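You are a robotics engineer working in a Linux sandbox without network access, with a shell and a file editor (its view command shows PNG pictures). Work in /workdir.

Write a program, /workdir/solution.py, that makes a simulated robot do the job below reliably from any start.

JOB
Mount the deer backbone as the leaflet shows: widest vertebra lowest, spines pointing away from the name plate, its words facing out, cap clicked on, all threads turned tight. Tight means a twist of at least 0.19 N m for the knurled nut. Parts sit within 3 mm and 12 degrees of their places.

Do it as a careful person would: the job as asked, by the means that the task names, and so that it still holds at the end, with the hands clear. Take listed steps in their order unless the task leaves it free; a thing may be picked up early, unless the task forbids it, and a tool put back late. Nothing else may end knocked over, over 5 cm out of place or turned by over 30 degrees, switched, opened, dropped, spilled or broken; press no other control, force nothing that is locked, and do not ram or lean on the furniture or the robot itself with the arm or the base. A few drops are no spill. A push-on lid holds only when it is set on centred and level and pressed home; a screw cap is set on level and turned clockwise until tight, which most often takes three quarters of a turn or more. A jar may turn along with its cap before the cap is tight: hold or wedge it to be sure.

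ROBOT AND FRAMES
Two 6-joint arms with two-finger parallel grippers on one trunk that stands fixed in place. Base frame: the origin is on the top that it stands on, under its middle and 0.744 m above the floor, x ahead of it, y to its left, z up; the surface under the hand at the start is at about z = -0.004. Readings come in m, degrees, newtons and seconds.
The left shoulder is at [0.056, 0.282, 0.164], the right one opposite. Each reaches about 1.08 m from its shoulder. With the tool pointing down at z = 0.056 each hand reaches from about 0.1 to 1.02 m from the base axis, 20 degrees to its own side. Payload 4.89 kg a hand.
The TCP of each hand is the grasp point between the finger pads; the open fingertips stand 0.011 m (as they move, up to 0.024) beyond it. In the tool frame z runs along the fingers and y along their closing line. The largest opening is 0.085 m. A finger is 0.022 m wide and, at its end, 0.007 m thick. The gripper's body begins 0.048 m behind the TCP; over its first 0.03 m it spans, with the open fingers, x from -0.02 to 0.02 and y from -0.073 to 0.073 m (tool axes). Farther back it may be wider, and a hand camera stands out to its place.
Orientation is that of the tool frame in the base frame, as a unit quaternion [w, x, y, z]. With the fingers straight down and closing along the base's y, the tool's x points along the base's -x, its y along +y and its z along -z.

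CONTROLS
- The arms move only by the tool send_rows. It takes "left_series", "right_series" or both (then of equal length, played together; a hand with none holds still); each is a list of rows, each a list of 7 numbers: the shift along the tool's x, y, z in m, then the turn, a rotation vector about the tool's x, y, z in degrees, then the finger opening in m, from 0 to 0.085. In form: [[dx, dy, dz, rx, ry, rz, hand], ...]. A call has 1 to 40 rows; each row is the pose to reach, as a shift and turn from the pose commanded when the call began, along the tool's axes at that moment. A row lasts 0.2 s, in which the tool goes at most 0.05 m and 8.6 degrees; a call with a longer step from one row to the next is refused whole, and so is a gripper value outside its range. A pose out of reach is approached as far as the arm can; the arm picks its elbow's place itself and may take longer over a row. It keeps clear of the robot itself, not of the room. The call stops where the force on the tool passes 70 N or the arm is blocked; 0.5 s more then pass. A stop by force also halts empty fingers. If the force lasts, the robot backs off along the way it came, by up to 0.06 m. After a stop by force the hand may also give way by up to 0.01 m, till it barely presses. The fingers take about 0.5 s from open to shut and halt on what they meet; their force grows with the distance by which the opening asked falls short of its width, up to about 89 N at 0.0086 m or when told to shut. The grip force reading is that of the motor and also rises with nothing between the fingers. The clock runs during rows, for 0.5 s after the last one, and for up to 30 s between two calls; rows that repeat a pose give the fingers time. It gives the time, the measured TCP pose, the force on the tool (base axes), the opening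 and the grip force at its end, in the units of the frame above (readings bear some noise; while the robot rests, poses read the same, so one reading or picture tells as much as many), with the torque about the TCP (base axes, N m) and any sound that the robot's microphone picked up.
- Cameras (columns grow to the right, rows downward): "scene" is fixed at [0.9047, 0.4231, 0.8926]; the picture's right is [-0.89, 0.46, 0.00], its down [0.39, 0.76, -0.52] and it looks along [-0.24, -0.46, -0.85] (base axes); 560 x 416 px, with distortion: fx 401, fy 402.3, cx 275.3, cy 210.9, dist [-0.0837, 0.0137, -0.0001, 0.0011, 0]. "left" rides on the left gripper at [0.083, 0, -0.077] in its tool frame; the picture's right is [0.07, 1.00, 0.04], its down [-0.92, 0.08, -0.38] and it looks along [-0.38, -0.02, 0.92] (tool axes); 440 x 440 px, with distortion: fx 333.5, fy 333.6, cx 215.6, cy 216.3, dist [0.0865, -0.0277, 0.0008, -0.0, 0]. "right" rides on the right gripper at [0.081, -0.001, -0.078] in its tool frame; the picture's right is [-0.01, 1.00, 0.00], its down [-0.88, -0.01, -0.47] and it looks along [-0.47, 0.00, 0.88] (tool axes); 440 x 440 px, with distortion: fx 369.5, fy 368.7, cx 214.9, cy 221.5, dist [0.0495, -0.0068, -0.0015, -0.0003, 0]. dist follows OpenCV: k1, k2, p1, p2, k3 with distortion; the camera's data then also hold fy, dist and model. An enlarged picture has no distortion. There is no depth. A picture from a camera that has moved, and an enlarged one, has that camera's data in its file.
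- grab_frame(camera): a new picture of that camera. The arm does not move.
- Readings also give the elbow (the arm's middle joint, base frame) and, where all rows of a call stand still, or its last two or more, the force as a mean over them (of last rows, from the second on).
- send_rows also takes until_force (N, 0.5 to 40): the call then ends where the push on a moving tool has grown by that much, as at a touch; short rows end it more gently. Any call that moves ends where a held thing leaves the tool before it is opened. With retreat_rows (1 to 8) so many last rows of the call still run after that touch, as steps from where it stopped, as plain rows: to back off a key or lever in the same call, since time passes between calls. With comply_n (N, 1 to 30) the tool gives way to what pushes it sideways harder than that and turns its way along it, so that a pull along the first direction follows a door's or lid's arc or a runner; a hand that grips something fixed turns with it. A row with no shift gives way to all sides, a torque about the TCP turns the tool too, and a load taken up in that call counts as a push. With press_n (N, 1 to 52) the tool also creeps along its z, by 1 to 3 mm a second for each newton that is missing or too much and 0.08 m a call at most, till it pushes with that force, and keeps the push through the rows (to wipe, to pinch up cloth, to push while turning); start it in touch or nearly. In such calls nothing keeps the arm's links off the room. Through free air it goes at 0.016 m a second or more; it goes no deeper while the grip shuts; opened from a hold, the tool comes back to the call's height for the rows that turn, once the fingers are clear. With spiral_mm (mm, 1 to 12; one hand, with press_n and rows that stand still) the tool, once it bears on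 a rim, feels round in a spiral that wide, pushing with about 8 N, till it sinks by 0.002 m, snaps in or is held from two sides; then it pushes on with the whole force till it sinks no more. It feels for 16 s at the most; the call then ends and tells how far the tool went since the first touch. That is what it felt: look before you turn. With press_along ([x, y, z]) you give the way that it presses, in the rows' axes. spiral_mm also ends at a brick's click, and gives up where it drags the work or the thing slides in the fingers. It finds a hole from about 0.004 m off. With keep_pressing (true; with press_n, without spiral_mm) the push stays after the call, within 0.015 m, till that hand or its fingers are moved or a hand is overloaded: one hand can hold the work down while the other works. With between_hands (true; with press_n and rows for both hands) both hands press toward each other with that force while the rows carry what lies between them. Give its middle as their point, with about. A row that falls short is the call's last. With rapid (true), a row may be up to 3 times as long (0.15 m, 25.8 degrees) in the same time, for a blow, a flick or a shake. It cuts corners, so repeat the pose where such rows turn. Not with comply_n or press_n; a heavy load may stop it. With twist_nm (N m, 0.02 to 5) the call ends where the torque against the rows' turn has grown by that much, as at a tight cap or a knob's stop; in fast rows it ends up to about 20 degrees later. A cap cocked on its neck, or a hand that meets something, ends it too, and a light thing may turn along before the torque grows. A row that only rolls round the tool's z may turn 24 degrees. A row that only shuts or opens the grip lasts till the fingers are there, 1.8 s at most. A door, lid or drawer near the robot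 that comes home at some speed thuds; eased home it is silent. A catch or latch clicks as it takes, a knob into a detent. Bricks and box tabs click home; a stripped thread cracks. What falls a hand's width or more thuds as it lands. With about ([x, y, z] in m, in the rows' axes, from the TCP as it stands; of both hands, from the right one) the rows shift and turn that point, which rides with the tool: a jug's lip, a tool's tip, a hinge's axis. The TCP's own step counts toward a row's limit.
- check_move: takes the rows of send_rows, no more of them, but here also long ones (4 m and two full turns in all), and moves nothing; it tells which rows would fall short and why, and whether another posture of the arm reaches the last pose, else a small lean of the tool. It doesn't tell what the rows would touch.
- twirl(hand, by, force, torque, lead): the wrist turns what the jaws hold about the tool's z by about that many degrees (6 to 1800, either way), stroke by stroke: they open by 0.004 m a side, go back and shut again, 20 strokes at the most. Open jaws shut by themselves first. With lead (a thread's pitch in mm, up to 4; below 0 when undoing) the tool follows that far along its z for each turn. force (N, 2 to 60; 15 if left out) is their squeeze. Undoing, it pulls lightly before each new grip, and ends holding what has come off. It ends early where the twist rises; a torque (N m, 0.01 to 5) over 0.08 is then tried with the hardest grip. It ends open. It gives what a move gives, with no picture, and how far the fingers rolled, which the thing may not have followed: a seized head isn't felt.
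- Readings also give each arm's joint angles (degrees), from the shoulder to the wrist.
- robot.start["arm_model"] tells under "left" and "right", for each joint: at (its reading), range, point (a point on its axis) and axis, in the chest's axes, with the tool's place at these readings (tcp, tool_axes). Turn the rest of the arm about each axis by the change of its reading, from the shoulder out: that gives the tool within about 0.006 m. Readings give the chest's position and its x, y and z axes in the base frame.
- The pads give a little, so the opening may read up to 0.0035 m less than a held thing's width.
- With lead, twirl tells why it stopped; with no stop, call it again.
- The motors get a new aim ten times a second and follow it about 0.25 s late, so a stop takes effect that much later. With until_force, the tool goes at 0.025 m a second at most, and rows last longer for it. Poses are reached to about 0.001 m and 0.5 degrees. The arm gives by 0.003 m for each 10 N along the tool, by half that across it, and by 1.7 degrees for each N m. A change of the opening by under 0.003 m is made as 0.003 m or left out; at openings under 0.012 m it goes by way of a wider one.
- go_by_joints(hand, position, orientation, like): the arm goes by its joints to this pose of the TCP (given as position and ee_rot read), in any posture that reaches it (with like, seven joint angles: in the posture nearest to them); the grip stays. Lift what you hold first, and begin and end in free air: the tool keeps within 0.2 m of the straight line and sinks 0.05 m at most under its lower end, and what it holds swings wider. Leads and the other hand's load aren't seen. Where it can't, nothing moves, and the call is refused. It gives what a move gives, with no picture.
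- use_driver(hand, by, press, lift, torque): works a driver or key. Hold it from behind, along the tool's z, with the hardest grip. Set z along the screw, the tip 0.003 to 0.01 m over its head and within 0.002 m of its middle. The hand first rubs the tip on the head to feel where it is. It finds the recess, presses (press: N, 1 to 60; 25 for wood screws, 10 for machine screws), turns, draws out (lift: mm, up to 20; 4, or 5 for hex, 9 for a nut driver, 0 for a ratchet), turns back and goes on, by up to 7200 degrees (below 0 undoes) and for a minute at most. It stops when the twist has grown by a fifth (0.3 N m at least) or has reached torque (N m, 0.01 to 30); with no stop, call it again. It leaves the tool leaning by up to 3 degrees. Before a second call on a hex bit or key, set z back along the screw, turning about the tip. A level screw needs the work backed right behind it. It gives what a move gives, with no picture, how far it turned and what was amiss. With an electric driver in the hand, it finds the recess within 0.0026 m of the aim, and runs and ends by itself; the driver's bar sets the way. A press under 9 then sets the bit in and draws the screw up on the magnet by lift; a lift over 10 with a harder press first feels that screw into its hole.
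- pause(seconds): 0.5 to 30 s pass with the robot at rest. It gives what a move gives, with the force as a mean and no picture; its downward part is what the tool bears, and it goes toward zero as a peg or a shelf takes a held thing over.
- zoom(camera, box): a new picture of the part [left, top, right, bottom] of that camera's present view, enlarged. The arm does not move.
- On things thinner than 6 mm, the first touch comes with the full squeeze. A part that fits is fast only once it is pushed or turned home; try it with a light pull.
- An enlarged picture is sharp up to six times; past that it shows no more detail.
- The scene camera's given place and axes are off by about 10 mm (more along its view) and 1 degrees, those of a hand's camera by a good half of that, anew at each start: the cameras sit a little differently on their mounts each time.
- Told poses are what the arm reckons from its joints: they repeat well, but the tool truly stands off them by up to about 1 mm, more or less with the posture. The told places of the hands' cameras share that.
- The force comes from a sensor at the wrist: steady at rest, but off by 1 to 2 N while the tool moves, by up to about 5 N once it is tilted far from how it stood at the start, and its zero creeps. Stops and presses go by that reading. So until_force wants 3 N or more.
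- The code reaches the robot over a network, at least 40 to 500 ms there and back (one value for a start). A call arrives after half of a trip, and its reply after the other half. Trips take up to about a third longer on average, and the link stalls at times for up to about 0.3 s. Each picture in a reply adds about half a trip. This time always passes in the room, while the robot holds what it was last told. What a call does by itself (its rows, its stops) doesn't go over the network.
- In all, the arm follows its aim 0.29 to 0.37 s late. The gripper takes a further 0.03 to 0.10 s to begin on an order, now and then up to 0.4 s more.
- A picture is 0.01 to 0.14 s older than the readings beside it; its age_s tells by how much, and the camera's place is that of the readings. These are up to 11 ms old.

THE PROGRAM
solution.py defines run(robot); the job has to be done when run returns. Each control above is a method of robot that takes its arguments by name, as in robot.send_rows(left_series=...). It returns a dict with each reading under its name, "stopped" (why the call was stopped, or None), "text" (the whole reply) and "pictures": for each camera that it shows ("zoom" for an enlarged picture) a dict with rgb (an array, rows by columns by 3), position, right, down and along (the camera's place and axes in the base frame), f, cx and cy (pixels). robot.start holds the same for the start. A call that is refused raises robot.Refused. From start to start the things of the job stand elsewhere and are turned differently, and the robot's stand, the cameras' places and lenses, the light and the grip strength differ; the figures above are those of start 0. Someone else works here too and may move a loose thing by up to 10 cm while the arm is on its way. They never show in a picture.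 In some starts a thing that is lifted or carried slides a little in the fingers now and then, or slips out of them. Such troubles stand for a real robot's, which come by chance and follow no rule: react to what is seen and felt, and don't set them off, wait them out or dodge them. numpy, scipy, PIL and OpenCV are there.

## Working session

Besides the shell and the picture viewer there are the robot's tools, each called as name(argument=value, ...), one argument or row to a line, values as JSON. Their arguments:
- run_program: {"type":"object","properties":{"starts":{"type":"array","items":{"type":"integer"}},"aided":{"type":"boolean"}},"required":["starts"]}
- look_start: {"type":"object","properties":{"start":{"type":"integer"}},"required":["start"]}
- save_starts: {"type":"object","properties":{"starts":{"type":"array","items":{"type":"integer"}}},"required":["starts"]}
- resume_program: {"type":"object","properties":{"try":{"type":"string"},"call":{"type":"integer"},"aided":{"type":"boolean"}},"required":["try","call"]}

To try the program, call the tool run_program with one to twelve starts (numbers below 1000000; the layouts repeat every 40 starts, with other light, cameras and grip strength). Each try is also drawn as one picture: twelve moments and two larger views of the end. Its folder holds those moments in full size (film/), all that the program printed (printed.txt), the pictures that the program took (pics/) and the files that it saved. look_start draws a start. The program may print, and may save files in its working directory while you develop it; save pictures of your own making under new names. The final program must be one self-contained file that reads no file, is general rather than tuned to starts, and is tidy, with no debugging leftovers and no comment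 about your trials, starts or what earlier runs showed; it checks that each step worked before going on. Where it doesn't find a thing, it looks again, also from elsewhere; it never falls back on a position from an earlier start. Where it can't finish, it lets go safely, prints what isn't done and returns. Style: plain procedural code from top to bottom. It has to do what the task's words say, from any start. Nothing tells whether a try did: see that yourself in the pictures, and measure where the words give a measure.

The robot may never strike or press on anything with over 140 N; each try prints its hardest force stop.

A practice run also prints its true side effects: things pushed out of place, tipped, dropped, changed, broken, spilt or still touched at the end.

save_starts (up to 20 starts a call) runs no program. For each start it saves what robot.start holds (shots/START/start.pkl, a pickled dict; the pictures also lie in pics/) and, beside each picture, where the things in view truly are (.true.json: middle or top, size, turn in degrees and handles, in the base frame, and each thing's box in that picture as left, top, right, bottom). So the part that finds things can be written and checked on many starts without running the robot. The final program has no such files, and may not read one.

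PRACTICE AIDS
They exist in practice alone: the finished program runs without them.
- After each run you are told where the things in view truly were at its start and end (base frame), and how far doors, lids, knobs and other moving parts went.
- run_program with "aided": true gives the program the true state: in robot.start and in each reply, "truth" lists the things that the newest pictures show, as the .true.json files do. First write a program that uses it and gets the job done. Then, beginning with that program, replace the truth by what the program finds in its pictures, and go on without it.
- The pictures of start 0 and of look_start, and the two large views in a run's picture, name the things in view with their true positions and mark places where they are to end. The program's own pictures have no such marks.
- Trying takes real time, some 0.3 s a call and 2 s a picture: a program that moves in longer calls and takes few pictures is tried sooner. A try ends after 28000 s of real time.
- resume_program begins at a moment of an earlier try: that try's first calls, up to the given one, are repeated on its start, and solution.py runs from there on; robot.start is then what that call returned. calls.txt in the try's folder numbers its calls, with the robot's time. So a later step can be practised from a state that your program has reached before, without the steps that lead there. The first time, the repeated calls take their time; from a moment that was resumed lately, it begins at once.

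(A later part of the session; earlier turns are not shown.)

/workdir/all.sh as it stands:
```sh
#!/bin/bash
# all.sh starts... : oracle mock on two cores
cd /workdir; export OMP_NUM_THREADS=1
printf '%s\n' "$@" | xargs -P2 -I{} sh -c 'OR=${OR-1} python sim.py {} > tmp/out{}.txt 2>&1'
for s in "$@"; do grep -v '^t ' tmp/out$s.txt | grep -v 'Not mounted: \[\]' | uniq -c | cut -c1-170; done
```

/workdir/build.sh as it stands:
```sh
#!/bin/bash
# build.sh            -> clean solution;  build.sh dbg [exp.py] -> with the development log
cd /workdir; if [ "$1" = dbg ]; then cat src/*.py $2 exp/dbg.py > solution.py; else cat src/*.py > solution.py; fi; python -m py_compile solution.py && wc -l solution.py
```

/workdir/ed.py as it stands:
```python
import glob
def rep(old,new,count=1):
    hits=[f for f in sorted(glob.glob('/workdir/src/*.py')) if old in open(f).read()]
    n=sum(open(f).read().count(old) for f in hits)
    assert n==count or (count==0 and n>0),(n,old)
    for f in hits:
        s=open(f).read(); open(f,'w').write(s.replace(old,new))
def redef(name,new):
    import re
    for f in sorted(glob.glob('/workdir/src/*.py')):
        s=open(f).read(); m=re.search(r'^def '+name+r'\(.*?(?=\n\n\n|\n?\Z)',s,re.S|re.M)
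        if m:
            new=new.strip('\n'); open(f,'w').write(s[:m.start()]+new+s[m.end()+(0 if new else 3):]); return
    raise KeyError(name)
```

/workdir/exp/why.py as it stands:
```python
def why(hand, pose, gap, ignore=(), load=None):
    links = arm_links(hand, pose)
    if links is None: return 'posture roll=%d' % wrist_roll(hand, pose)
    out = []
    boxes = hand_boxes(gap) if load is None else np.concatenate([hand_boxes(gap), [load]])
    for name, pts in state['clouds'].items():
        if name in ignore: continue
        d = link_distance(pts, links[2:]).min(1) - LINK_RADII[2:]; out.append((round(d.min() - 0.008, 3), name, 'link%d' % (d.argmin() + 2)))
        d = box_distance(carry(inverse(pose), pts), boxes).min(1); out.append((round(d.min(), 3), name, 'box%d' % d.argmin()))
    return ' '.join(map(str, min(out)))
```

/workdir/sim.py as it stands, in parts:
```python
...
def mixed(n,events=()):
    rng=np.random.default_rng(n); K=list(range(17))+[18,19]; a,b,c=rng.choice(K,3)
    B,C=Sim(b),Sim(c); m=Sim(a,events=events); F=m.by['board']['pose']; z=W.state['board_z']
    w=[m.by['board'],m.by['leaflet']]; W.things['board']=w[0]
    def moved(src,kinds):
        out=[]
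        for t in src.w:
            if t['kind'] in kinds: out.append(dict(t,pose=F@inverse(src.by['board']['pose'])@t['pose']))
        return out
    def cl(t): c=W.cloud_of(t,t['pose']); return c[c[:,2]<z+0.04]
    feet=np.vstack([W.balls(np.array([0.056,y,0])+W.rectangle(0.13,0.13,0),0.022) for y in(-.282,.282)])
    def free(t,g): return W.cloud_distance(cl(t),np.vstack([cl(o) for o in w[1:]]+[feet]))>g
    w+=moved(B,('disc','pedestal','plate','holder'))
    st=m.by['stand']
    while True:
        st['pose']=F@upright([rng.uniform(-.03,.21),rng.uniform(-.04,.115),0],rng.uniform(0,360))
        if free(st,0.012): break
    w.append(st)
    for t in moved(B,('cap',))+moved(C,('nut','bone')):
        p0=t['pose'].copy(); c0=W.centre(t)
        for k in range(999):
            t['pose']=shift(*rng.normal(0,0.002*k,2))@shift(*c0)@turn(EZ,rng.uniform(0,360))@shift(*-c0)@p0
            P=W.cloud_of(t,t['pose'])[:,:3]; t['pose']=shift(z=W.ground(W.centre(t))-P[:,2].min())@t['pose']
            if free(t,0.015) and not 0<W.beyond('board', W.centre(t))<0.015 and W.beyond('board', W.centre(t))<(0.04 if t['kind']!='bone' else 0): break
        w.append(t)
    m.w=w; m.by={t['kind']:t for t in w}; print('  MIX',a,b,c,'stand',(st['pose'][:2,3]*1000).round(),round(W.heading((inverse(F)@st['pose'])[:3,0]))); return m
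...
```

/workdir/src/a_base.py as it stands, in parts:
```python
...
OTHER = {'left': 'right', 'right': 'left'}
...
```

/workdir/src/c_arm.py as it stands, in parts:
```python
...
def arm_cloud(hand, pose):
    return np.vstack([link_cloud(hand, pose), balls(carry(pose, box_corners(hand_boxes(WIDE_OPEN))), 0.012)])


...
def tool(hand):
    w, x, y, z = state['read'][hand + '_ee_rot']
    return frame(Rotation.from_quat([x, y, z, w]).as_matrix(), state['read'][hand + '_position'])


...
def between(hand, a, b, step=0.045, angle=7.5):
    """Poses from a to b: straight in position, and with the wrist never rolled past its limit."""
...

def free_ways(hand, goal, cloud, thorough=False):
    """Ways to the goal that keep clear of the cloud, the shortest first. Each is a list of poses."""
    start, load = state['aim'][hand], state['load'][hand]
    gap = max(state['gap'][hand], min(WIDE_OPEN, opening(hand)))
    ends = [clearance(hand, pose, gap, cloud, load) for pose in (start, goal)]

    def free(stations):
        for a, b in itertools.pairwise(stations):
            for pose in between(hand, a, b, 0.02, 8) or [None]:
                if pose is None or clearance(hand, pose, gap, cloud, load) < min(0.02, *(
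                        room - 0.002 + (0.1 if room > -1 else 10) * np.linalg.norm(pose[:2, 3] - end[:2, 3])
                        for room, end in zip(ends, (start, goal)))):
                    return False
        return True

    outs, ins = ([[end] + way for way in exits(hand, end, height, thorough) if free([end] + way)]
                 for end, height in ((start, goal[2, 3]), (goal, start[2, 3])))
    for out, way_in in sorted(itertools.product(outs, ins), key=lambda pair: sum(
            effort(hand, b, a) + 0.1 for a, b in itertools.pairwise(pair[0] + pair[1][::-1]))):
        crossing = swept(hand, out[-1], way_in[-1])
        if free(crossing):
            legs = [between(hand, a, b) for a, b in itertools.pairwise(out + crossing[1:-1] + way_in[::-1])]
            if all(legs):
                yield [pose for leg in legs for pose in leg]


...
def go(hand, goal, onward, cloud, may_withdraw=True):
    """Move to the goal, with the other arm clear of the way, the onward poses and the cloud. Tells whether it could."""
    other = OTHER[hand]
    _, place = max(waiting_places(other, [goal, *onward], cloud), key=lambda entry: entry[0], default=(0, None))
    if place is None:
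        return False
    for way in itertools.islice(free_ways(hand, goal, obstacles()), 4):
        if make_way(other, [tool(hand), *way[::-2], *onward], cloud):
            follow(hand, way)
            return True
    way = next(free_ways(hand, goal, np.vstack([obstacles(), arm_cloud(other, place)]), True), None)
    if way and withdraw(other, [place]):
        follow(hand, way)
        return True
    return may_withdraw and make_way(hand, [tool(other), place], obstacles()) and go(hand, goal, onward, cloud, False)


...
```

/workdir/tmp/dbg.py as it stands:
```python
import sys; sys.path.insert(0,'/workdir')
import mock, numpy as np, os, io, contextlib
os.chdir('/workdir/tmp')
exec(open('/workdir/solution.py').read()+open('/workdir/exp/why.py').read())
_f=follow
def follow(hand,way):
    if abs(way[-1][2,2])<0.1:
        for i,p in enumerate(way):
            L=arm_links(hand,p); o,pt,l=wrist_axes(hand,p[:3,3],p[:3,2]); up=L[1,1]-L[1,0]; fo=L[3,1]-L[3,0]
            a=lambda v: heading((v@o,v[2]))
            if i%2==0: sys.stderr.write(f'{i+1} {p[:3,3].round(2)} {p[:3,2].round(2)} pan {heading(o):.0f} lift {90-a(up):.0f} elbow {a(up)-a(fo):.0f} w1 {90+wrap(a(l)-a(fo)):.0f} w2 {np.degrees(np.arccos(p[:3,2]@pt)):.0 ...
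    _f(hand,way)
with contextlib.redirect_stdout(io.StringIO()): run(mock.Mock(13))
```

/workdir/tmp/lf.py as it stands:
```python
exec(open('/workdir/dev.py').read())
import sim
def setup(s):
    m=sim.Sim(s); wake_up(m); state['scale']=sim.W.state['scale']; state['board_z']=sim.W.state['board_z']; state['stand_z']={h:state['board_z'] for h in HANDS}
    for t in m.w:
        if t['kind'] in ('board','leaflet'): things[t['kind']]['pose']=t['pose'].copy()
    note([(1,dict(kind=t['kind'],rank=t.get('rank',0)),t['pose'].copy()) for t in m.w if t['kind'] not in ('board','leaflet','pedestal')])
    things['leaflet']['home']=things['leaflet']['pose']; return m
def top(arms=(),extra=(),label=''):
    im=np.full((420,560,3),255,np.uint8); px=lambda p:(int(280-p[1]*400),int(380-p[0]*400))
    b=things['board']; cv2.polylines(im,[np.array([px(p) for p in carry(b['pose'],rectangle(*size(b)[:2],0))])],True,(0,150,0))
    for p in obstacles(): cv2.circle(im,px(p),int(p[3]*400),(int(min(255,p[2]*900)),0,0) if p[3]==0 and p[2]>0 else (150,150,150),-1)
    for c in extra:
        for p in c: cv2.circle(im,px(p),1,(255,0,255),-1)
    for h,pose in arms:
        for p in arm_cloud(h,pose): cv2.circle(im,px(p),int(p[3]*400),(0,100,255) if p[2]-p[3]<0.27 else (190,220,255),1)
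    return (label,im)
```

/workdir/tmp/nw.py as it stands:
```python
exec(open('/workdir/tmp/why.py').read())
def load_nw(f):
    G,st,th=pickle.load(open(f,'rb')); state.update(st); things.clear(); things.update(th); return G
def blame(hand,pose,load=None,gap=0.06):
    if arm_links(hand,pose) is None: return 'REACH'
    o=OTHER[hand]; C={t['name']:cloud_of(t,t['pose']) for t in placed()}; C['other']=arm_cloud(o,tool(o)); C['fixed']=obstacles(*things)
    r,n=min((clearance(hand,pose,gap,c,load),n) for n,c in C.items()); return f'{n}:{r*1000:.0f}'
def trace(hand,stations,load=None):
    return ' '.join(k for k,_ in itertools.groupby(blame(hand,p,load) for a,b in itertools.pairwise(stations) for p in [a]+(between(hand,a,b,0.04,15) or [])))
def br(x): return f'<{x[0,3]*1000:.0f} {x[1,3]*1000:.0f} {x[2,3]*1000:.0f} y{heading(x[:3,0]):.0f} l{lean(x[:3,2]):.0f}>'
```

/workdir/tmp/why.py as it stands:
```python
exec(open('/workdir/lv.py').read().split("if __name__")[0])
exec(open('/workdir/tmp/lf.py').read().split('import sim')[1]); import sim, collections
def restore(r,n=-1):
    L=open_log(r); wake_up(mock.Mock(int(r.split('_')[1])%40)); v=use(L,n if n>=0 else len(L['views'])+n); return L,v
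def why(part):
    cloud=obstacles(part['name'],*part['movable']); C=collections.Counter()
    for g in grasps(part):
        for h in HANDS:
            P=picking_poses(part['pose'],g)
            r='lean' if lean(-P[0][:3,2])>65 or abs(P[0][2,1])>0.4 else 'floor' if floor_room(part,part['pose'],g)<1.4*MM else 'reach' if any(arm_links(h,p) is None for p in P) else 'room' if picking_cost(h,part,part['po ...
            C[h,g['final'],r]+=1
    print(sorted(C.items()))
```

```bash
cd /workdir && cat tmp/out32.txt | uniq -c | cut -c1-200; cat tmp/out33.txt | uniq | head -20| cut -c1-200; cat tmp/t3.py; ls tmp/s33 tmp/s32; grep -n "try_mounting name plate" -A45 tmp/s33/log.txt | head -75 | cut -c1-200
```

```text
      1   SIM leaflet at [0.06 0.03]
      1   SIM released bone from 0.0 up [ 0. -0.  1.]
      1   SIM released cap from 0.0 up [-0. -1. -0.]
      1   SIM leaflet at [0.04 0.01]
      1   SIM leaflet at [0.   0.04]
      1 The backbone is mounted.
      1 t 950.5500000000003 calls 580 views 191 cpu 69
      1 START 32 sim time 951 calls 389 pics 191 cpu 68.9 on 14 leaflet [0.   0.04]
  SIM released bone from 0.0 up [ 0. -0.  1.]
  SIM released bone from 0.0 up [-0. -0.  1.]
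  SIM released bone from 0.0 up [0. 0. 1.]
  SIM released plate from 0.0 up [0. 0. 1.]
  SIM released plate from 0.0 up [-0. -0.  1.]
Trouble: there is no free way for the arm
  SIM released plate from 0.0 up [ 0. -0.  1.]
Trouble: there is no free way for the arm
  SIM released plate from 0.0 up [-0. -0.  1.]
Trouble: there is no free way for the arm
  SIM released plate from 0.0 up [ 0. -0.  1.]
Trouble: there is no free way for the arm
  SIM released plate from 0.0 up [-0. -0.  1.]
Trouble: there is no free way for the arm
  SIM released plate from 0.0 up [ 0. -0.  1.]
Trouble: there is no free way for the arm
  SIM released plate from 0.0 up [ 0. -0.  1.]
Trouble: there is no free way for the arm
  SIM released plate from 0.0 up [-0. -0.  1.]
Trouble: there is no free way for the arm
exec(open('/workdir/tmp/nw.py').read())
hand,goal,onward,cloud,*_=load_nw(sys.argv[1]); o=OTHER[hand]; ld=state['load'][hand]
print(hand,br(tool(hand)),'roll %.0f'%wrist_roll(hand,tool(hand)),'->',br(goal),'roll %.0f'%wrist_roll(hand,goal),blame(hand,goal,ld),'other',br(tool(o)))
print('places',[(round(r,3),br(p)) for r,p in waiting_places(o,[goal,*onward],cloud)])
for way in itertools.islice(free_ways(hand,goal,obstacles()),4):
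    P=list(waiting_places(o,[tool(hand),*way[::-2],*onward],cloud)); print('way',len(way),[(br(p),any(free_ways(o,p,np.vstack([obstacles(),arm_cloud(hand,tool(hand))])))) for r,p in P])
for e in exits(hand,goal,tool(hand)[2,3]): print(' in',trace(hand,[goal]+e,ld))
for r,p in waiting_places(o,[goal,*onward],cloud): print(' other',trace(o,swept(o,tool(o),p)))
tmp/s32:
log.pkl
log.txt

tmp/s33:
log.pkl
log.txt
noway574.pkl
noway593.pkl
noway612.pkl
noway631.pkl
noway650.pkl
noway669.pkl
noway688.pkl
noway707.pkl
noway726.pkl
noway745.pkl
noway764.pkl
noway783.pkl
946:  930.2 c542 try_mounting name plate
947-  930.2 c542   search stand
948-  930.2 c542     = search [] cpu 0.0
949-  930.2 c542   search name plate
950-  930.2 c542     = search [] cpu 0.0
951-  930.2 c542   make_plan name plate
952-  930.2 c542     = make_plan {cost=4.3306 hand=right grasp={pose=<0.0 -6.3 34.0 y-90.0 l148.0> width=0.0595 gap=0.0725 cost=0.3000 final=True} spin=0} cpu 1.3
953-  930.2 c542   leaflet_refuge {cost=4.3306 hand=right grasp={pose=<0.0 -6.3 34.0 y-90.0 l148.0> width=0.0595 gap=0.0725 cost=0.3000 final=True} spin=0}
954-  930.2 c542     = leaflet_refuge None cpu 4.6
955-  930.2 c542   = try_mounting None cpu 5.9
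956:  930.2 c542 try_mounting name plate
957-  930.2 c542   search stand
958-  930.2 c542     = search [] cpu 0.0
959-  930.2 c542   search name plate
960-  930.2 c542     = search [] cpu 0.0
961-  930.2 c542   make_plan name plate
962-  930.2 c542     moving_plan name plate <0.0 0.0 0.0 y0.0 l0.0> <function make_plan.<locals>.mounting_cost at 0x7ff25a1fafc0>
963-  930.2 c542       = moving_plan {cost=6.8397 hand=left grasp={pose=<-0.0 5.0 34.7 y90.0 l155.0> width=0.0595 gap=0.0725 cost=0.0000 final=False} rest=<200.8 20.9 4.0 y120.0 l0.0>} cpu 11.8
964-  930.2 c542     = make_plan {cost=6.8397 hand=left grasp={pose=<-0.0 5.0 34.7 y90.0 l155.0> width=0.0595 gap=0.0725 cost=0.0000 final=False} rest=<200.8 20.9 4.0 y120.0 l0.0>} cpu 13.4
965-  930.2 c542   look_closely left name plate 68.0000
966-  932.3 c543     . r 5  <177.2 -112.8 664.2 y-35.0 l180.0> g48.1/48.1 G 60 F [0, 0, 0] Q 0    
967-  935.3 c544     . l 11  <379.6 118.3 171.8 y-127.0 l172.1> g85.0/85.0 G 60 F [0, 0, 0] Q 0    
968-  935.3 c546     = look_closely view181 cpu 0.5
969-  935.3 c546   make_plan name plate
970-  935.3 c546     moving_plan name plate <0.0 0.0 0.0 y0.0 l0.0> <function make_plan.<locals>.mounting_cost at 0x7ff25a1faf20>
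971-  935.3 c546       = moving_plan {cost=6.8397 hand=left grasp={pose=<-0.0 5.0 34.7 y90.0 l155.0> width=0.0595 gap=0.0725 cost=0.0000 final=False} rest=<200.8 20.9 4.0 y120.0 l0.0>} cpu 12.1
972-  935.3 c546     = make_plan {cost=6.8397 hand=left grasp={pose=<-0.0 5.0 34.7 y90.0 l155.0> width=0.0595 gap=0.0725 cost=0.0000 final=False} rest=<200.8 20.9 4.0 y120.0 l0.0>} cpu 13.7
973-  935.3 c546   pick_up left name plate {pose=<-0.0 5.0 34.7 y90.0 l155.0> width=0.0595 gap=0.0725 cost=0.0000 final=False} view181
974-  941.2 c547     . l 22  <403.9 146.4 101.9 y75.8 l156.4> g72.5/72.5 G 60 F [0, 0, 0] Q 0    
975-  942.4 c548     . l 2  <404.9 147.6 98.7 y68.0 l155.1> g72.5/72.5 G 60 F [0, 0, 0] Q 0    
976-  944.3 c550     . l 4  <404.9 147.7 73.7 y68.0 l154.9> g72.5/72.5 G 60 F [0, 0, 0] Q 0    
977-  946.6 c551     . l 8 {'until_force': 4} <404.9 147.6 43.7 y68.0 l155.1> g72.5/72.5 G 60 F [0, 0, 0] Q 0    
978-  948.2 c552     . l 4 {'until_force': 4} <404.8 147.7 38.7 y68.0 l154.9> g72.5/72.5 G 60 F [0, 0, 0] Q 0    
979-  948.2 c552     measure_hold left name plate <10.1 0.1 33.6 y90.0 l154.9>
980-  948.2 c553       = measure_hold <10.1 0.1 33.6 y90.0 l154.9> cpu 0.0
981-  949.5 c554     . l 1  <404.8 147.7 38.7 y68.0 l154.9> g54.5/57.5 G 60 F [0, 0, 0] Q 0    
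982-  951.3 c555     . l 5  <404.9 147.6 98.7 y68.0 l155.1> g54.5/57.5 G 60 F [0, 0, 0] Q 0    
983-  951.3 c555     = pick_up <10.1 0.0 33.6 y90.0 l154.9> cpu 0.5
984-  951.3 c555   set_down left name plate {pose=<-0.0 5.0 34.7 y90.0 l155.0> width=0.0595 gap=0.0725 cost=0.0000 final=False} <10.1 0.0 33.6 y90.0 l154.9> <200.8 20.9 4.0 y120.0 l0.0>
985-  956.2 c556     . l 21  <196.4 18.4 78.7 y-150.0 l154.9> g54.5/57.5 G 60 F [0, 0, 0] Q 0    
986-  956.2 c556     measure_hold left name plate <10.1 0.0 33.6 y90.0 l154.9>
987-  956.2 c557       = measure_hold <10.2 -0.0 33.6 y90.0 l155.0> cpu 0.0
988-  959.2 c558     . l 9 {'until_force': 4} <196.5 18.4 43.7 y-150.0 l155.0> g54.5/57.5 G 60 F [0, 0, 0] Q 0    
989-  965.7 c559     . l 29 {'until_force': 3} <196.5 18.4 38.7 y-150.0 l155.0> g54.5/57.5 G 60 F [0, 0, 0] Q 0  touch  
990-  966.7 c560     . l 1  <196.5 18.4 38.7 y-150.0 l155.0> g72.5/72.5 G 60 F [0, 0, 0] Q 0    
991-  968.0 c561     . l 3  <196.4 18.4 98.7 y-150.0 l155.0> g72.5/72.5 G 60 F [0, 0, 0] Q 0    
992-  968.0 c561     = set_down None cpu 0.5
993-  968.0 c561   = try_mounting None cpu 28.5
994:  968.0 c561 try_mounting name plate
995-  968.0 c561   search stand
996-  968.0 c561     = search [] cpu 0.0
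997-  968.0 c561   search name plate
998-  968.0 c561     = search [] cpu 0.0
999-  968.0 c561   make_plan name plate
1000-  968.0 c561     = make_plan {cost=2.4298 hand=left grasp={pose=<-0.0 -9.7 30.8 y90.0 l125.0> width=0.0595 gap=0.0725 cost=2.4000 final=True} spin=0} cpu 0.6
1001-  968.0 c561   look_closely left name plate -150.0000
1002-  973.2 c562     . l 22  <226.0 40.9 168.6 y52.1 l173.4> g85.0/85.0 G 60 F [0, 0, 0] Q 0    
1003-  974.3 c563     . l 2  <227.4 42.0 171.8 y45.0 l172.0> g85.0/85.0 G 60 F [0, 0, 0] Q 0    
1004-  974.3 c564     = look_closely view186 cpu 0.5
1005-  974.3 c564   make_plan name plate
1006-  974.3 c564     = make_plan {cost=2.4298 hand=left grasp={pose=<-0.0 -9.7 30.8 y90.0 l125.0> width=0.0595 gap=0.0725 cost=2.4000 final=True} spin=0} cpu 0.6
1007-  974.3 c564   pick_up left name plate {pose=<-0.0 -9.7 30.8 y90.0 l125.0> width=0.0595 gap=0.0725 cost=2.4000 final=True} view186
1008-  979.9 c565     . l 22  <210.0 26.4 98.1 y-162.3 l126.9> g72.5/72.5 G 60 F [0, 0, 0] Q 0    
1009-  981.0 c566     . l 2  <209.2 25.7 94.8 y-149.9 l125.0> g72.5/72.5 G 60 F [0, 0, 0] Q 0    
1010-  983.0 c568     . l 4  <209.1 25.7 69.8 y-150.2 l125.0> g72.5/72.5 G 60 F [0, 0, 0] Q 0    
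1011-  985.3 c569     . l 8 {'until_force': 4} <209.2 25.7 39.8 y-149.9 l125.0> g72.5/72.5 G 60 F [0, 0, 0] Q 0    
1012-  986.9 c570     . l 4 {'until_force': 4} <209.1 25.8 34.7 y-150.2 l125.0> g72.5/72.5 G 60 F [0, 0, 0] Q 0    
1013-  986.9 c570     measure_hold left name plate <-19.6 -0.1 25.5 y89.9 l125.0>
1014-  986.9 c571       = measure_hold <-19.6 -0.1 25.5 y89.9 l125.0> cpu 0.0
1015-  988.2 c572     . l 1  <209.1 25.8 34.7 y-150.2 l125.0> g54.5/57.5 G 60 F [0, 0, 0] Q 0    
1016-  990.0 c573     . l 5  <209.3 25.7 94.8 y-149.9 l125.0> g54.5/57.5 G 60 F [0, 0, 0] Q 0    
1017-  990.0 c573     = pick_up <-19.6 0.0 25.5 y89.9 l125.0> cpu 0.5
1018-  990.0 c573   insert left name plate {pose=<-0.0 -9.7 30.8 y90.0 l125.0> width=0.0595 gap=0.0725 cost=2.4000 final=True} <-19.6 0.0 25.5 y89.9 l125.0> 0
1019-  990.0 c573     line_up left name plate <-19.6 0.0 25.5 y89.9 l125.0> 0
1020-  992.5 c574       . l 9  <296.1 191.7 384.0 y-160.9 l180.0> g54.5/57.5 G 60 F [0, 0, 0] Q 0    
```

```bash
cd /workdir && export OMP_NUM_THREADS=1; cat tmp/nw.py; python tmp/t3.py tmp/s33/noway574.pkl | cut -c1-420; python - <<'P'
exec(open('/workdir/tmp/nw.py').read())
hand,goal,onward,cloud,*_=load_nw('tmp/s33/noway574.pkl')
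exec('def top'+open('/workdir/tmp/lf.py').read().split('def top')[1])
cv2.imwrite('/workdir/tmp/m.png',cv2.resize(top([(hand,goal),(OTHER[hand],tool(OTHER[hand]))])[1],None,fx=1.6,fy=1.6))
P
```

```text
exec(open('/workdir/tmp/why.py').read())
def load_nw(f):
    G,st,th=pickle.load(open(f,'rb')); state.update(st); things.clear(); things.update(th); return G
def blame(hand,pose,load=None,gap=0.06):
    if arm_links(hand,pose) is None: return 'REACH'
    o=OTHER[hand]; C={t['name']:cloud_of(t,t['pose']) for t in placed()}; C['other']=arm_cloud(o,tool(o)); C['fixed']=obstacles(*things)
    r,n=min((clearance(hand,pose,gap,c,load),n) for n,c in C.items()); return f'{n}:{r*1000:.0f}'
def trace(hand,stations,load=None):
    return ' '.join(k for k,_ in itertools.groupby(blame(hand,p,load) for a,b in itertools.pairwise(stations) for p in [a]+(between(hand,a,b,0.04,15) or [])))
def br(x): return f'<{x[0,3]*1000:.0f} {x[1,3]*1000:.0f} {x[2,3]*1000:.0f} y{heading(x[:3,0]):.0f} l{lean(x[:3,2]):.0f}>'
left <296 192 384 y-161 l180> roll -39 -> <481 -75 86 y144 l125> roll -1 vertebra 2:19 other <177 -113 664 y-35 l180>
places [(0.03, '<360 -286 664 y180 l180>'), (0.09, '<360 -286 384 y180 l180>'), (0.09, '<296 -191 664 y-160 l180>'), (0.09, '<296 -191 384 y-160 l180>'), (0.09, '<177 -113 664 y-135 l180>'), (0.09, '<177 -113 384 y-135 l180>')]Traceback (most recent call last):
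  File "/workdir/tmp/t3.py", line 7, in <module>
    for e in exits(hand,goal,tool(hand)[2,3]): print(' in',trace(hand,[goal]+e,ld))
             ~~~~~^^^^^^^^^^^^^^^^^^^^^^^^^^^
TypeError: exits() missing 1 required positional argument: 'thorough'
```

View /workdir/tmp/m.png

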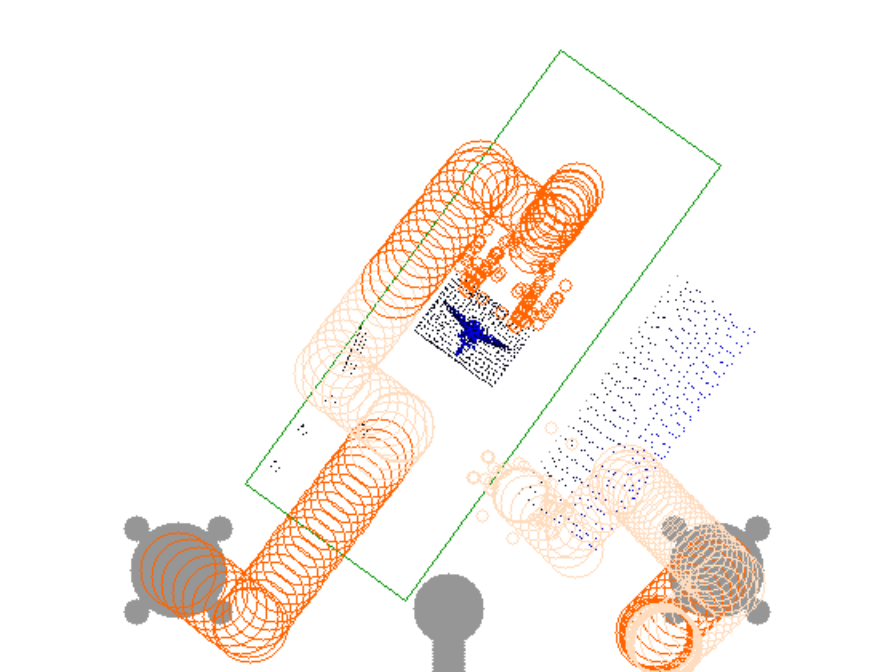

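```bash
cd /workdir && export OMP_NUM_THREADS=1; sed -i 's/tool(hand)\[2,3\]): print/tool(hand)[2,3],True): print/' tmp/t3.py; python tmp/t3.py tmp/s33/noway574.pkl | sed 's/vertebra /v/g' | cut -c1-260
```

```text
left <296 192 384 y-161 l180> roll -39 -> <481 -75 86 y144 l125> roll -1 v2:19 other <177 -113 664 y-35 l180>
places [(0.03, '<360 -286 664 y180 l180>'), (0.09, '<360 -286 384 y180 l180>'), (0.09, '<296 -191 664 y-160 l180>'), (0.09, '<296 -191 384 y-160 l180>'), (0.09, '<177 -113 664 y-135 l180>'), (0.09, '<177 -113 384 y-135 l180>')]
 in 
 in v2:19 v3:20 REACH
 in v2:19 v3:20 REACH
 in v2:19 v3:20 REACH
 in v2:19 nut:15 cap:10 v5:24 v6:27 nut:30 cap:41 cap:59
 in v2:19 nut:-2 cap:-4 cap:-0 v6:22 v6:55 v6:91 cap:93 cap:94
 in v2:19 v3:20 REACH cap:54 cap:71 cap:79 cap:86 cap:90 cap:94
 in v2:19 REACH
 in v2:19 REACH cap:77 cap:87 cap:93 cap:94
 in v2:19 v6:22 v6:13 v6:12 v6:16
 in v2:19 v6:22 v6:13 v6:12 v6:16 nut:25 cap:37 cap:63 cap:94
 in v2:19 v6:-1 v6:-4 v5:18 v5:23
 in v2:19 v6:-1 v6:-4 v5:18 v5:23 v6:25 v6:30 cap:42 cap:61 cap:83
 in v2:19 nut:-4 cap:-4 nut:-28 cap:-5
 in v2:19 nut:-4 cap:-4 nut:-28 cap:-5 nut:-4 nut:-2 nut:3 cap:11 cap:40
 in v2:19 nut:-4 cap:-4 v6:-13 cork disc 5:-4
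 in v2:19 nut:-4 cap:-4 v6:-13 cork disc 5:-4 cap:-4 cap:3 cap:21 cap:46
 in v2:19 v6:5 v6:-4 v6:15 v5:36
 in v2:19 v6:5 v6:-4 v6:15 v5:36 v6:45 nut:51 cap:60 cap:75 other:88
 in v2:19 v6:24 v6:18 v6:17 v6:23
 in v2:19 v6:24 v6:18 v6:17 v6:23 nut:24 cap:36 cap:62 cap:94
 other cap:84 cap:68 cap:54 cap:42 cap:34 cap:33 cap:35 cap:32 cap:37 cap:47 leaflet:-2
 other cap:84 cap:72 cap:62 cap:56 cap:54 cap:56 cap:59 cap:61 cap:68 cap:79 cap:93
 other cap:84 cap:66 cap:51 cap:39 cap:33 cap:34 cap:32 cap:35 cap:45 cap:61
 other cap:84 cap:71 cap:61 cap:55 cap:54 cap:59 cap:60 cap:66 cap:78 cap:93
 other cap:84 cap:62 cap:44 cap:33 cap:35 cap:33 cap:42 cap:61
 other cap:84 cap:70 cap:59 cap:54 cap:56 cap:59 cap:64 cap:76 cap:93
```

```bash
cd /workdir && cat > tmp/e1.py <<'P'
from ed import *
rep('''def free_ways(hand, goal, cloud, thorough=False):
    """Ways to the goal that keep clear of the cloud, the shortest first. Each is a list of poses."""
''','''def free_ways(hand, goal, cloud, thorough=False, pace=1.0):
    """Ways to the goal that keep clear of the cloud, the shortest first. Each is a list of poses.

    At a slower pace the arm cuts corners less, so it may pass closer.
    """
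''')
rep('''load) < min(0.02, *(''','''load) < min(0.02 * pace, *(''')
rep('''legs = [between(hand, a, b) for a, b in''','''legs = [between(hand, a, b, 0.045 * pace, 7.5 * pace) for a, b in''')
rep('''arm_cloud(other, place)]), True), None)''','''arm_cloud(other, place)]), True, 1.0 if may_withdraw else 0.45), None)''')
P
PYTHONPATH=. python tmp/e1.py; ./build.sh && time ./all.sh 33 34 2>&1 | tail -20; sed -i 's/K=list(range(17))+\[18,19\]; a,b,c/K=list(range(17))+list(range(18,36 if n>=1000 else 20)); a,b,c/; s/np.array(\[0.056,y,0\])+W.rectangle(0.13,0.13,0),0.022) for y in(-.282,.282)/np.array([0.06,y,0])+W.rectangle(0.13,0.13,0),0.035) for y in(-.42,.42)/' sim.py; grep -n "feet=\|K=list" sim.py
```

```text
2266 solution.py
      1   SIM released bone from 0.0 up [ 0. -0.  1.]
      2   SIM released bone from 0.0 up [-0. -0.  1.]
      1   SIM released bone from 0.0 up [0. 0. 1.]
      1   SIM released plate from 0.0 up [0. 0. 1.]
      1 The backbone is mounted.
      1 START 33 sim time 1037 calls 400 pics 196 cpu 133.7 on 14 leaflet [0. 0.]
      1   SIM released bone from 0.0 up [0. 0. 1.]
      1   SIM leaflet at [0.06 0.03]
      1   SIM leaflet at [0.   0.05]
      1 The backbone is mounted.
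      1 START 34 sim time 910 calls 364 pics 185 cpu 48.6 on 14 leaflet [0.   0.05]
162:    rng=np.random.default_rng(n); K=list(range(17))+list(range(18,36 if n>=1000 else 20)); a,b,c=rng.choice(K,3)
171:    feet=np.vstack([W.balls(np.array([0.06,y,0])+W.rectangle(0.13,0.13,0),0.035) for y in(-.42,.42)])
real	2m14.582s
user	3m2.654s
sys	0m0.496s
```

```bash
cd /workdir && ./build.sh dbg && rm -rf old/src15 && cp -r src old/src15
```

```text
2385 solution.py
```

run_program(
  starts=[72,73,74,36,37,38],
)

```text
start 72: the program ran to its end; ended at 1053 s after 599 calls; force stops 0; side effects: none; picture: runs/040_start72/film.png
truly, at the start (base frame, m): slate specimen stand middle [0.388, -0.015, 0.123], turned -56.0 degrees; loin vertebra middle [0.574, -0.072, 0.016], turned -9.0 degrees; cork disc middle [0.408, 0.219, 0.012], turned -47.0 degrees; loin vertebra middle [0.553, -0.318, 0.015], turned -35.0 degrees; cork disc middle [0.378, 0.27, 0.012], turned 142.0 degrees; loin vertebra middle [0.498, -0.162, 0.015], turned 21.0 degrees; cork disc middle [0.344, 0.324, 0.012], turned 135.0 degrees; loin vertebra middle [0.714, -0.199, 0.01], turned 121.0 degrees; cork disc middle [0.35, 0.186, 0.012], turned 127.0 degrees; loin vertebra middle [0.619, -0.258, 0.014], turned 6.0 degrees; cork disc middle [0.316, 0.237, 0.012], turned -31.0 degrees; loin vertebra middle [0.576, 0.074, 0.006], turned -25.0 degrees; name plate middle [0.468, 0.139, 0.016], turned -56.0 degrees; knurled nut middle [0.527, 0.024, 0.008], turned -90.0 degrees; acorn cap middle [0.138, 0.317, 0.0], turned 27.0 degrees; backbone project board middle [0.43, -0.019, 0.001], turned 122.0 degrees
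truly, at the end (base frame, m): slate specimen stand middle [0.389, -0.015, 0.123], turned -56.0 degrees; loin vertebra middle [0.401, -0.007, 0.046], turned -56.0 degrees; cork disc middle [0.389, -0.014, 0.096], turned -78.0 degrees; loin vertebra middle [0.401, -0.007, 0.079], turned -56.0 degrees; cork disc middle [0.389, -0.014, 0.159], turned 107.0 degrees; loin vertebra middle [0.401, -0.006, 0.112], turned -56.0 degrees; cork disc middle [0.389, -0.015, 0.19], turned 87.0 degrees; loin vertebra middle [0.401, -0.006, 0.144], turned -55.0 degrees; cork disc middle [0.389, -0.014, 0.063], turned 68.0 degrees; loin vertebra middle [0.402, -0.006, 0.174], turned -56.0 degrees; cork disc middle [0.389, -0.015, 0.128], turned -43.0 degrees; loin vertebra middle [0.403, -0.006, 0.204], turned -58.0 degrees; name plate middle [0.356, -0.037, 0.038], turned -56.0 degrees; knurled nut middle [0.389, -0.015, 0.223], turned 138.0 degrees; acorn cap middle [0.389, -0.015, 0.244], turned -53.0 degrees
The backbone is mounted.
t 1053.4 calls 599 views 211 cpu 234

start 73: the program ran to its end; ended at 1317 s after 637 calls; force stops 0; side effects: none; picture: runs/040_start73/film.png
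truly, at the start (base frame, m): slate specimen stand middle [0.434, -0.041, 0.132], turned 54.0 degrees; loin vertebra middle [0.685, -0.083, 0.019], turned 96.0 degrees; cork disc middle [0.324, 0.183, 0.015], turned 153.0 degrees; loin vertebra middle [0.699, -0.317, 0.019], turned -40.0 degrees; cork disc middle [0.278, 0.227, 0.015], turned 139.0 degrees; loin vertebra middle [0.537, -0.151, 0.018], turned 42.0 degrees; cork disc middle [0.222, 0.269, 0.015], turned -15.0 degrees; loin vertebra middle [0.305, -0.007, 0.018], turned 131.0 degrees; cork disc middle [0.279, 0.132, 0.015], turned -46.0 degrees; loin vertebra middle [0.777, -0.175, 0.017], turned -104.0 degrees; cork disc middle [0.228, 0.178, 0.015], turned 149.0 degrees; loin vertebra middle [0.366, -0.171, 0.017], turned 158.0 degrees; name plate middle [0.403, 0.143, 0.02], turned -22.0 degrees; knurled nut middle [0.224, 0.046, 0.011], turned -69.0 degrees; acorn cap middle [0.187, 0.235, 0.012], turned -163.0 degrees; backbone leaflet middle [0.293, -0.313, 0.128], turned 143.0 degrees
truly, at the end (base frame, m): slate specimen stand middle [0.437, -0.037, 0.132], turned 54.0 degrees; loin vertebra middle [0.426, -0.029, 0.051], turned 54.0 degrees; cork disc middle [0.438, -0.038, 0.104], turned 129.0 degrees; loin vertebra middle [0.425, -0.028, 0.087], turned 54.0 degrees; cork disc middle [0.437, -0.037, 0.171], turned 119.0 degrees; loin vertebra middle [0.425, -0.028, 0.121], turned 54.0 degrees; cork disc middle [0.437, -0.037, 0.203], turned -42.0 degrees; loin vertebra middle [0.425, -0.028, 0.155], turned 54.0 degrees; loin vertebra middle [0.424, -0.028, 0.187], turned 55.0 degrees; cork disc middle [0.438, -0.037, 0.138], turned 139.0 degrees; loin vertebra middle [0.424, -0.028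, 0.218], turned 53.0 degrees; name plate middle [0.472, -0.063, 0.043], turned 54.0 degrees; knurled nut middle [0.437, -0.037, 0.238], turned 85.0 degrees; acorn cap middle [0.437, -0.037, 0.261], turned -174.0 degrees
The backbone is mounted.
t 1316.8 calls 637 views 208 cpu 302

start 74: the program ran to its end; ended at 1235 s after 645 calls; force stops 0; side effects: none; picture: runs/040_start74/film.png
truly, at the start (base frame, m): slate specimen stand middle [0.45, 0.166, 0.121], turned 6.0 degrees; loin vertebra middle [0.593, -0.488, 0.007], turned -165.0 degrees; cork disc middle [0.63, 0.148, 0.011], turned 109.0 degrees; loin vertebra middle [0.656, -0.233, 0.014], turned -145.0 degrees; cork disc middle [0.626, 0.213, 0.011], turned 77.0 degrees; loin vertebra middle [0.474, -0.224, 0.014], turned -86.0 degrees; cork disc middle [0.617, 0.273, 0.011], turned 104.0 degrees; loin vertebra middle [0.73, -0.456, 0.013], turned -166.0 degrees; cork disc middle [0.57, 0.141, 0.011], turned 116.0 degrees; loin vertebra middle [0.491, -0.029, 0.013], turned 83.0 degrees; cork disc middle [0.561, 0.205, 0.011], turned 105.0 degrees; loin vertebra middle [0.455, -0.339, 0.012], turned 178.0 degrees; name plate middle [0.627, 0.055, 0.016], turned -82.0 degrees; knurled nut middle [0.625, 0.317, 0.007], turned 169.0 degrees; acorn cap middle [0.499, 0.291, 0.008], turned -13.0 degrees; backbone project board middle [0.552, -0.071, 0.001], turned 96.0 degrees
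truly, at the end (base frame, m): slate specimen stand middle [0.451, 0.165, 0.121], turned 5.0 degrees; loin vertebra middle [0.449, 0.179, 0.045], turned 5.0 degrees; cork disc middle [0.451, 0.165, 0.126], turned 113.0 degrees; loin vertebra middle [0.45, 0.179, 0.078], turned 5.0 degrees; cork disc middle [0.451, 0.165, 0.157], turned 70.0 degrees; loin vertebra middle [0.449, 0.179, 0.11], turned 6.0 degrees; cork disc middle [0.451, 0.165, 0.187], turned 86.0 degrees; loin vertebra middle [0.45, 0.18, 0.142], turned 6.0 degrees; cork disc middle [0.451, 0.165, 0.095], turned 130.0 degrees; loin vertebra middle [0.45, 0.18, 0.172], turned 5.0 degrees; cork disc middle [0.451, 0.165, 0.062], turned 109.0 degrees; loin vertebra middle [0.449, 0.181, 0.202], turned 6.0 degrees; name plate middle [0.455, 0.125, 0.037], turned 5.0 degrees; knurled nut middle [0.451, 0.165, 0.22], turned 174.0 degrees; acorn cap middle [0.451, 0.165, 0.242], turned -139.0 degrees
Trouble: stopped in row 12 (right hand): the held thing left the tool; the commanded pose is now the measured one
Trouble: the fingers met something on their way to the nut
The backbone is mounted.
t 1234.5 calls 645 views 218 cpu 225

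start 36: the program ran to its end; ended at 1344 s after 667 calls; force stops 0; side effects: none; picture: runs/040_start36/film.png
truly, at the start (base frame, m): slate specimen stand middle [0.256, 0.068, 0.127], turned -140.0 degrees; loin vertebra middle [0.689, -0.159, 0.016], turned -140.0 degrees; cork disc middle [0.372, 0.19, 0.012], turned 114.0 degrees; loin vertebra middle [0.683, -0.338, 0.015], turned -56.0 degrees; cork disc middle [0.333, 0.244, 0.012], turned -27.0 degrees; loin vertebra middle [0.572, -0.109, 0.015], turned -66.0 degrees; cork disc middle [0.29, 0.286, 0.012], turned -40.0 degrees; loin vertebra middle [0.447, -0.186, 0.014], turned 105.0 degrees; cork disc middle [0.319, 0.149, 0.012], turned 136.0 degrees; loin vertebra middle [0.777, -0.213, 0.014], turned -147.0 degrees; cork disc middle [0.283, 0.193, 0.012], turned 112.0 degrees; loin vertebra middle [0.455, -0.041, 0.013], turned 172.0 degrees; name plate middle [0.443, 0.126, 0.017], turned 130.0 degrees; knurled nut middle [0.42, 0.069, 0.008], turned -120.0 degrees; acorn cap middle [0.205, 0.241, 0.008], turned 18.0 degrees; backbone leaflet middle [0.248, -0.29, 0.125], turned 125.0 degrees
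truly, at the end (base frame, m): slate specimen stand middle [0.258, 0.069, 0.127], turned -139.0 degrees; loin vertebra middle [0.268, 0.059, 0.047], turned -137.0 degrees; loin vertebra middle [0.267, 0.058, 0.082], turned -141.0 degrees; loin vertebra middle [0.268, 0.059, 0.116], turned -138.0 degrees; loin vertebra middle [0.269, 0.058, 0.149], turned -137.0 degrees; loin vertebra middle [0.268, 0.057, 0.181], turned -140.0 degrees; loin vertebra middle [0.269, 0.057, 0.211], turned -138.0 degrees; name plate middle [0.231, 0.101, 0.039], turned -139.0 degrees; knurled nut middle [0.258, 0.069, 0.231], turned 174.0 degrees; acorn cap middle [0.258, 0.069, 0.253], turned -119.0 degrees; backbone leaflet middle [0.297, -0.324, 0.125], turned 122.0 degrees
Trouble: the arm fell short of its goal
Trouble: the arm fell short of its goal
Trouble: the arm fell short of its goal
Not done: the leaflet was not seen back in its place
t 1343.7 calls 667 views 215 cpu 229

start 37: the program ran to its end; ended at 1170 s after 596 calls; force stops 0; side effects: none; picture: runs/040_start37/film.png
truly, at the start (base frame, m): slate specimen stand middle [0.422, -0.206, 0.135], turned -4.0 degrees; loin vertebra middle [0.453, -0.462, 0.023], turned 84.0 degrees; cork disc middle [0.617, -0.027, 0.019], turned 75.0 degrees; loin vertebra middle [0.563, -0.477, 0.022], turned -172.0 degrees; cork disc middle [0.629, 0.04, 0.019], turned -115.0 degrees; loin vertebra middle [0.375, -0.351, 0.022], turned -4.0 degrees; cork disc middle [0.638, 0.099, 0.019], turned 59.0 degrees; loin vertebra middle [0.487, -0.623, 0.021], turned -34.0 degrees; cork disc middle [0.553, -0.014, 0.019], turned -112.0 degrees; loin vertebra middle [0.595, -0.256, 0.021], turned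 140.0 degrees; cork disc middle [0.56, 0.043, 0.019], turned 81.0 degrees; loin vertebra middle [0.361, -0.528, 0.02], turned -89.0 degrees; name plate middle [0.606, -0.124, 0.025], turned -98.0 degrees; knurled nut middle [0.473, -0.05, 0.015], turned 152.0 degrees; acorn cap middle [0.482, 0.122, 0.015], turned -35.0 degrees; backbone leaflet middle [0.216, -0.137, 0.132], turned 81.0 degrees
truly, at the end (base frame, m): slate specimen stand middle [0.422, -0.207, 0.135], turned -4.0 degrees; loin vertebra middle [0.423, -0.193, 0.054], turned -4.0 degrees; cork disc middle [0.422, -0.206, 0.107], turned 70.0 degrees; loin vertebra middle [0.424, -0.192, 0.089], turned -6.0 degrees; cork disc middle [0.422, -0.207, 0.173], turned -140.0 degrees; loin vertebra middle [0.423, -0.191, 0.123], turned -3.0 degrees; cork disc middle [0.422, -0.207, 0.204], turned 13.0 degrees; loin vertebra middle [0.423, -0.191, 0.156], turned -5.0 degrees; cork disc middle [0.422, -0.207, 0.072], turned -138.0 degrees; loin vertebra middle [0.423, -0.191, 0.188], turned -3.0 degrees; cork disc middle [0.422, -0.207, 0.14], turned 65.0 degrees; loin vertebra middle [0.423, -0.19, 0.219], turned -4.0 degrees; name plate middle [0.419, -0.249, 0.047], turned -5.0 degrees; knurled nut middle [0.422, -0.207, 0.239], turned 89.0 degrees; acorn cap middle [0.422, -0.207, 0.261], turned 153.0 degrees
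Trouble: the vertebra 6 is not where it was
The backbone is mounted.
t 1170.0 calls 596 views 194 cpu 198

start 38: the program ran to its end; ended at 965 s after 308 calls; force stops 0; side effects: none; picture: runs/040_start38/film.png
truly, at the start (base frame, m): slate specimen stand middle [0.358, -0.093, 0.128], turned -46.0 degrees; loin vertebra middle [0.632, -0.411, 0.022], turned 177.0 degrees; cork disc middle [0.407, 0.149, 0.018], turned -51.0 degrees; loin vertebra middle [0.646, -0.168, 0.021], turned 118.0 degrees; cork disc middle [0.371, 0.198, 0.018], turned 122.0 degrees; loin vertebra middle [0.543, -0.204, 0.021], turned 37.0 degrees; cork disc middle [0.336, 0.244, 0.018], turned -64.0 degrees; loin vertebra middle [0.489, -0.307, 0.02], turned 115.0 degrees; cork disc middle [0.353, 0.108, 0.018], turned 133.0 degrees; loin vertebra middle [0.567, -0.089, 0.02], turned 121.0 degrees; cork disc middle [0.322, 0.162, 0.018], turned -70.0 degrees; loin vertebra middle [0.704, -0.343, 0.019], turned -170.0 degrees; name plate middle [0.438, 0.077, 0.023], turned -61.0 degrees; knurled nut middle [0.299, 0.069, 0.014], turned 173.0 degrees; acorn cap middle [0.229, 0.171, 0.015], turned 178.0 degrees; backbone project board middle [0.448, -0.085, 0.008], turned 126.0 degrees
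truly, at the end (base frame, m): slate specimen stand middle [0.358, -0.093, 0.128], turned -46.0 degrees; loin vertebra middle [0.6, -0.369, 0.022], turned 118.0 degrees; cork disc middle [0.407, 0.149, 0.018], turned -51.0 degrees; loin vertebra middle [0.646, -0.168, 0.021], turned 118.0 degrees; cork disc middle [0.371, 0.198, 0.018], turned 122.0 degrees; loin vertebra middle [0.543, -0.204, 0.021], turned 37.0 degrees; cork disc middle [0.336, 0.244, 0.018], turned -64.0 degrees; loin vertebra middle [0.489, -0.307, 0.02], turned 115.0 degrees; cork disc middle [0.353, 0.108, 0.018], turned 133.0 degrees; loin vertebra middle [0.567, -0.089, 0.02], turned 121.0 degrees; cork disc middle [0.322, 0.162, 0.018], turned -70.0 degrees; loin vertebra middle [0.704, -0.343, 0.019], turned -170.0 degrees; name plate middle [0.438, 0.077, 0.023], turned -61.0 degrees; knurled nut middle [0.299, 0.069, 0.014], turned 173.0 degrees; acorn cap middle [0.229, 0.171, 0.015], turned 178.0 degrees; backbone leaflet middle [0.183, -0.213, 0.132], turned 130.0 degrees
Not done: the vertebra 1 is not mounted; the cork disc 1 is not mounted; the vertebra 2 is not mounted; the cork disc 2 is not mounted; the vertebra 3 is not mounted; the cork disc 3 is not mounted; the vertebra 4 is not mounted; the cork disc 4 is not mounted; the vertebra 5 is not mounted; the cork disc 5 is not mounted; the vertebra 6 is not mounted; the nut is not mounted; the cap is not mounted; the name plate is not mounted; the nut is not tight; the cap has not clicked
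t 964.8 calls 308 views 124 cpu 471
```

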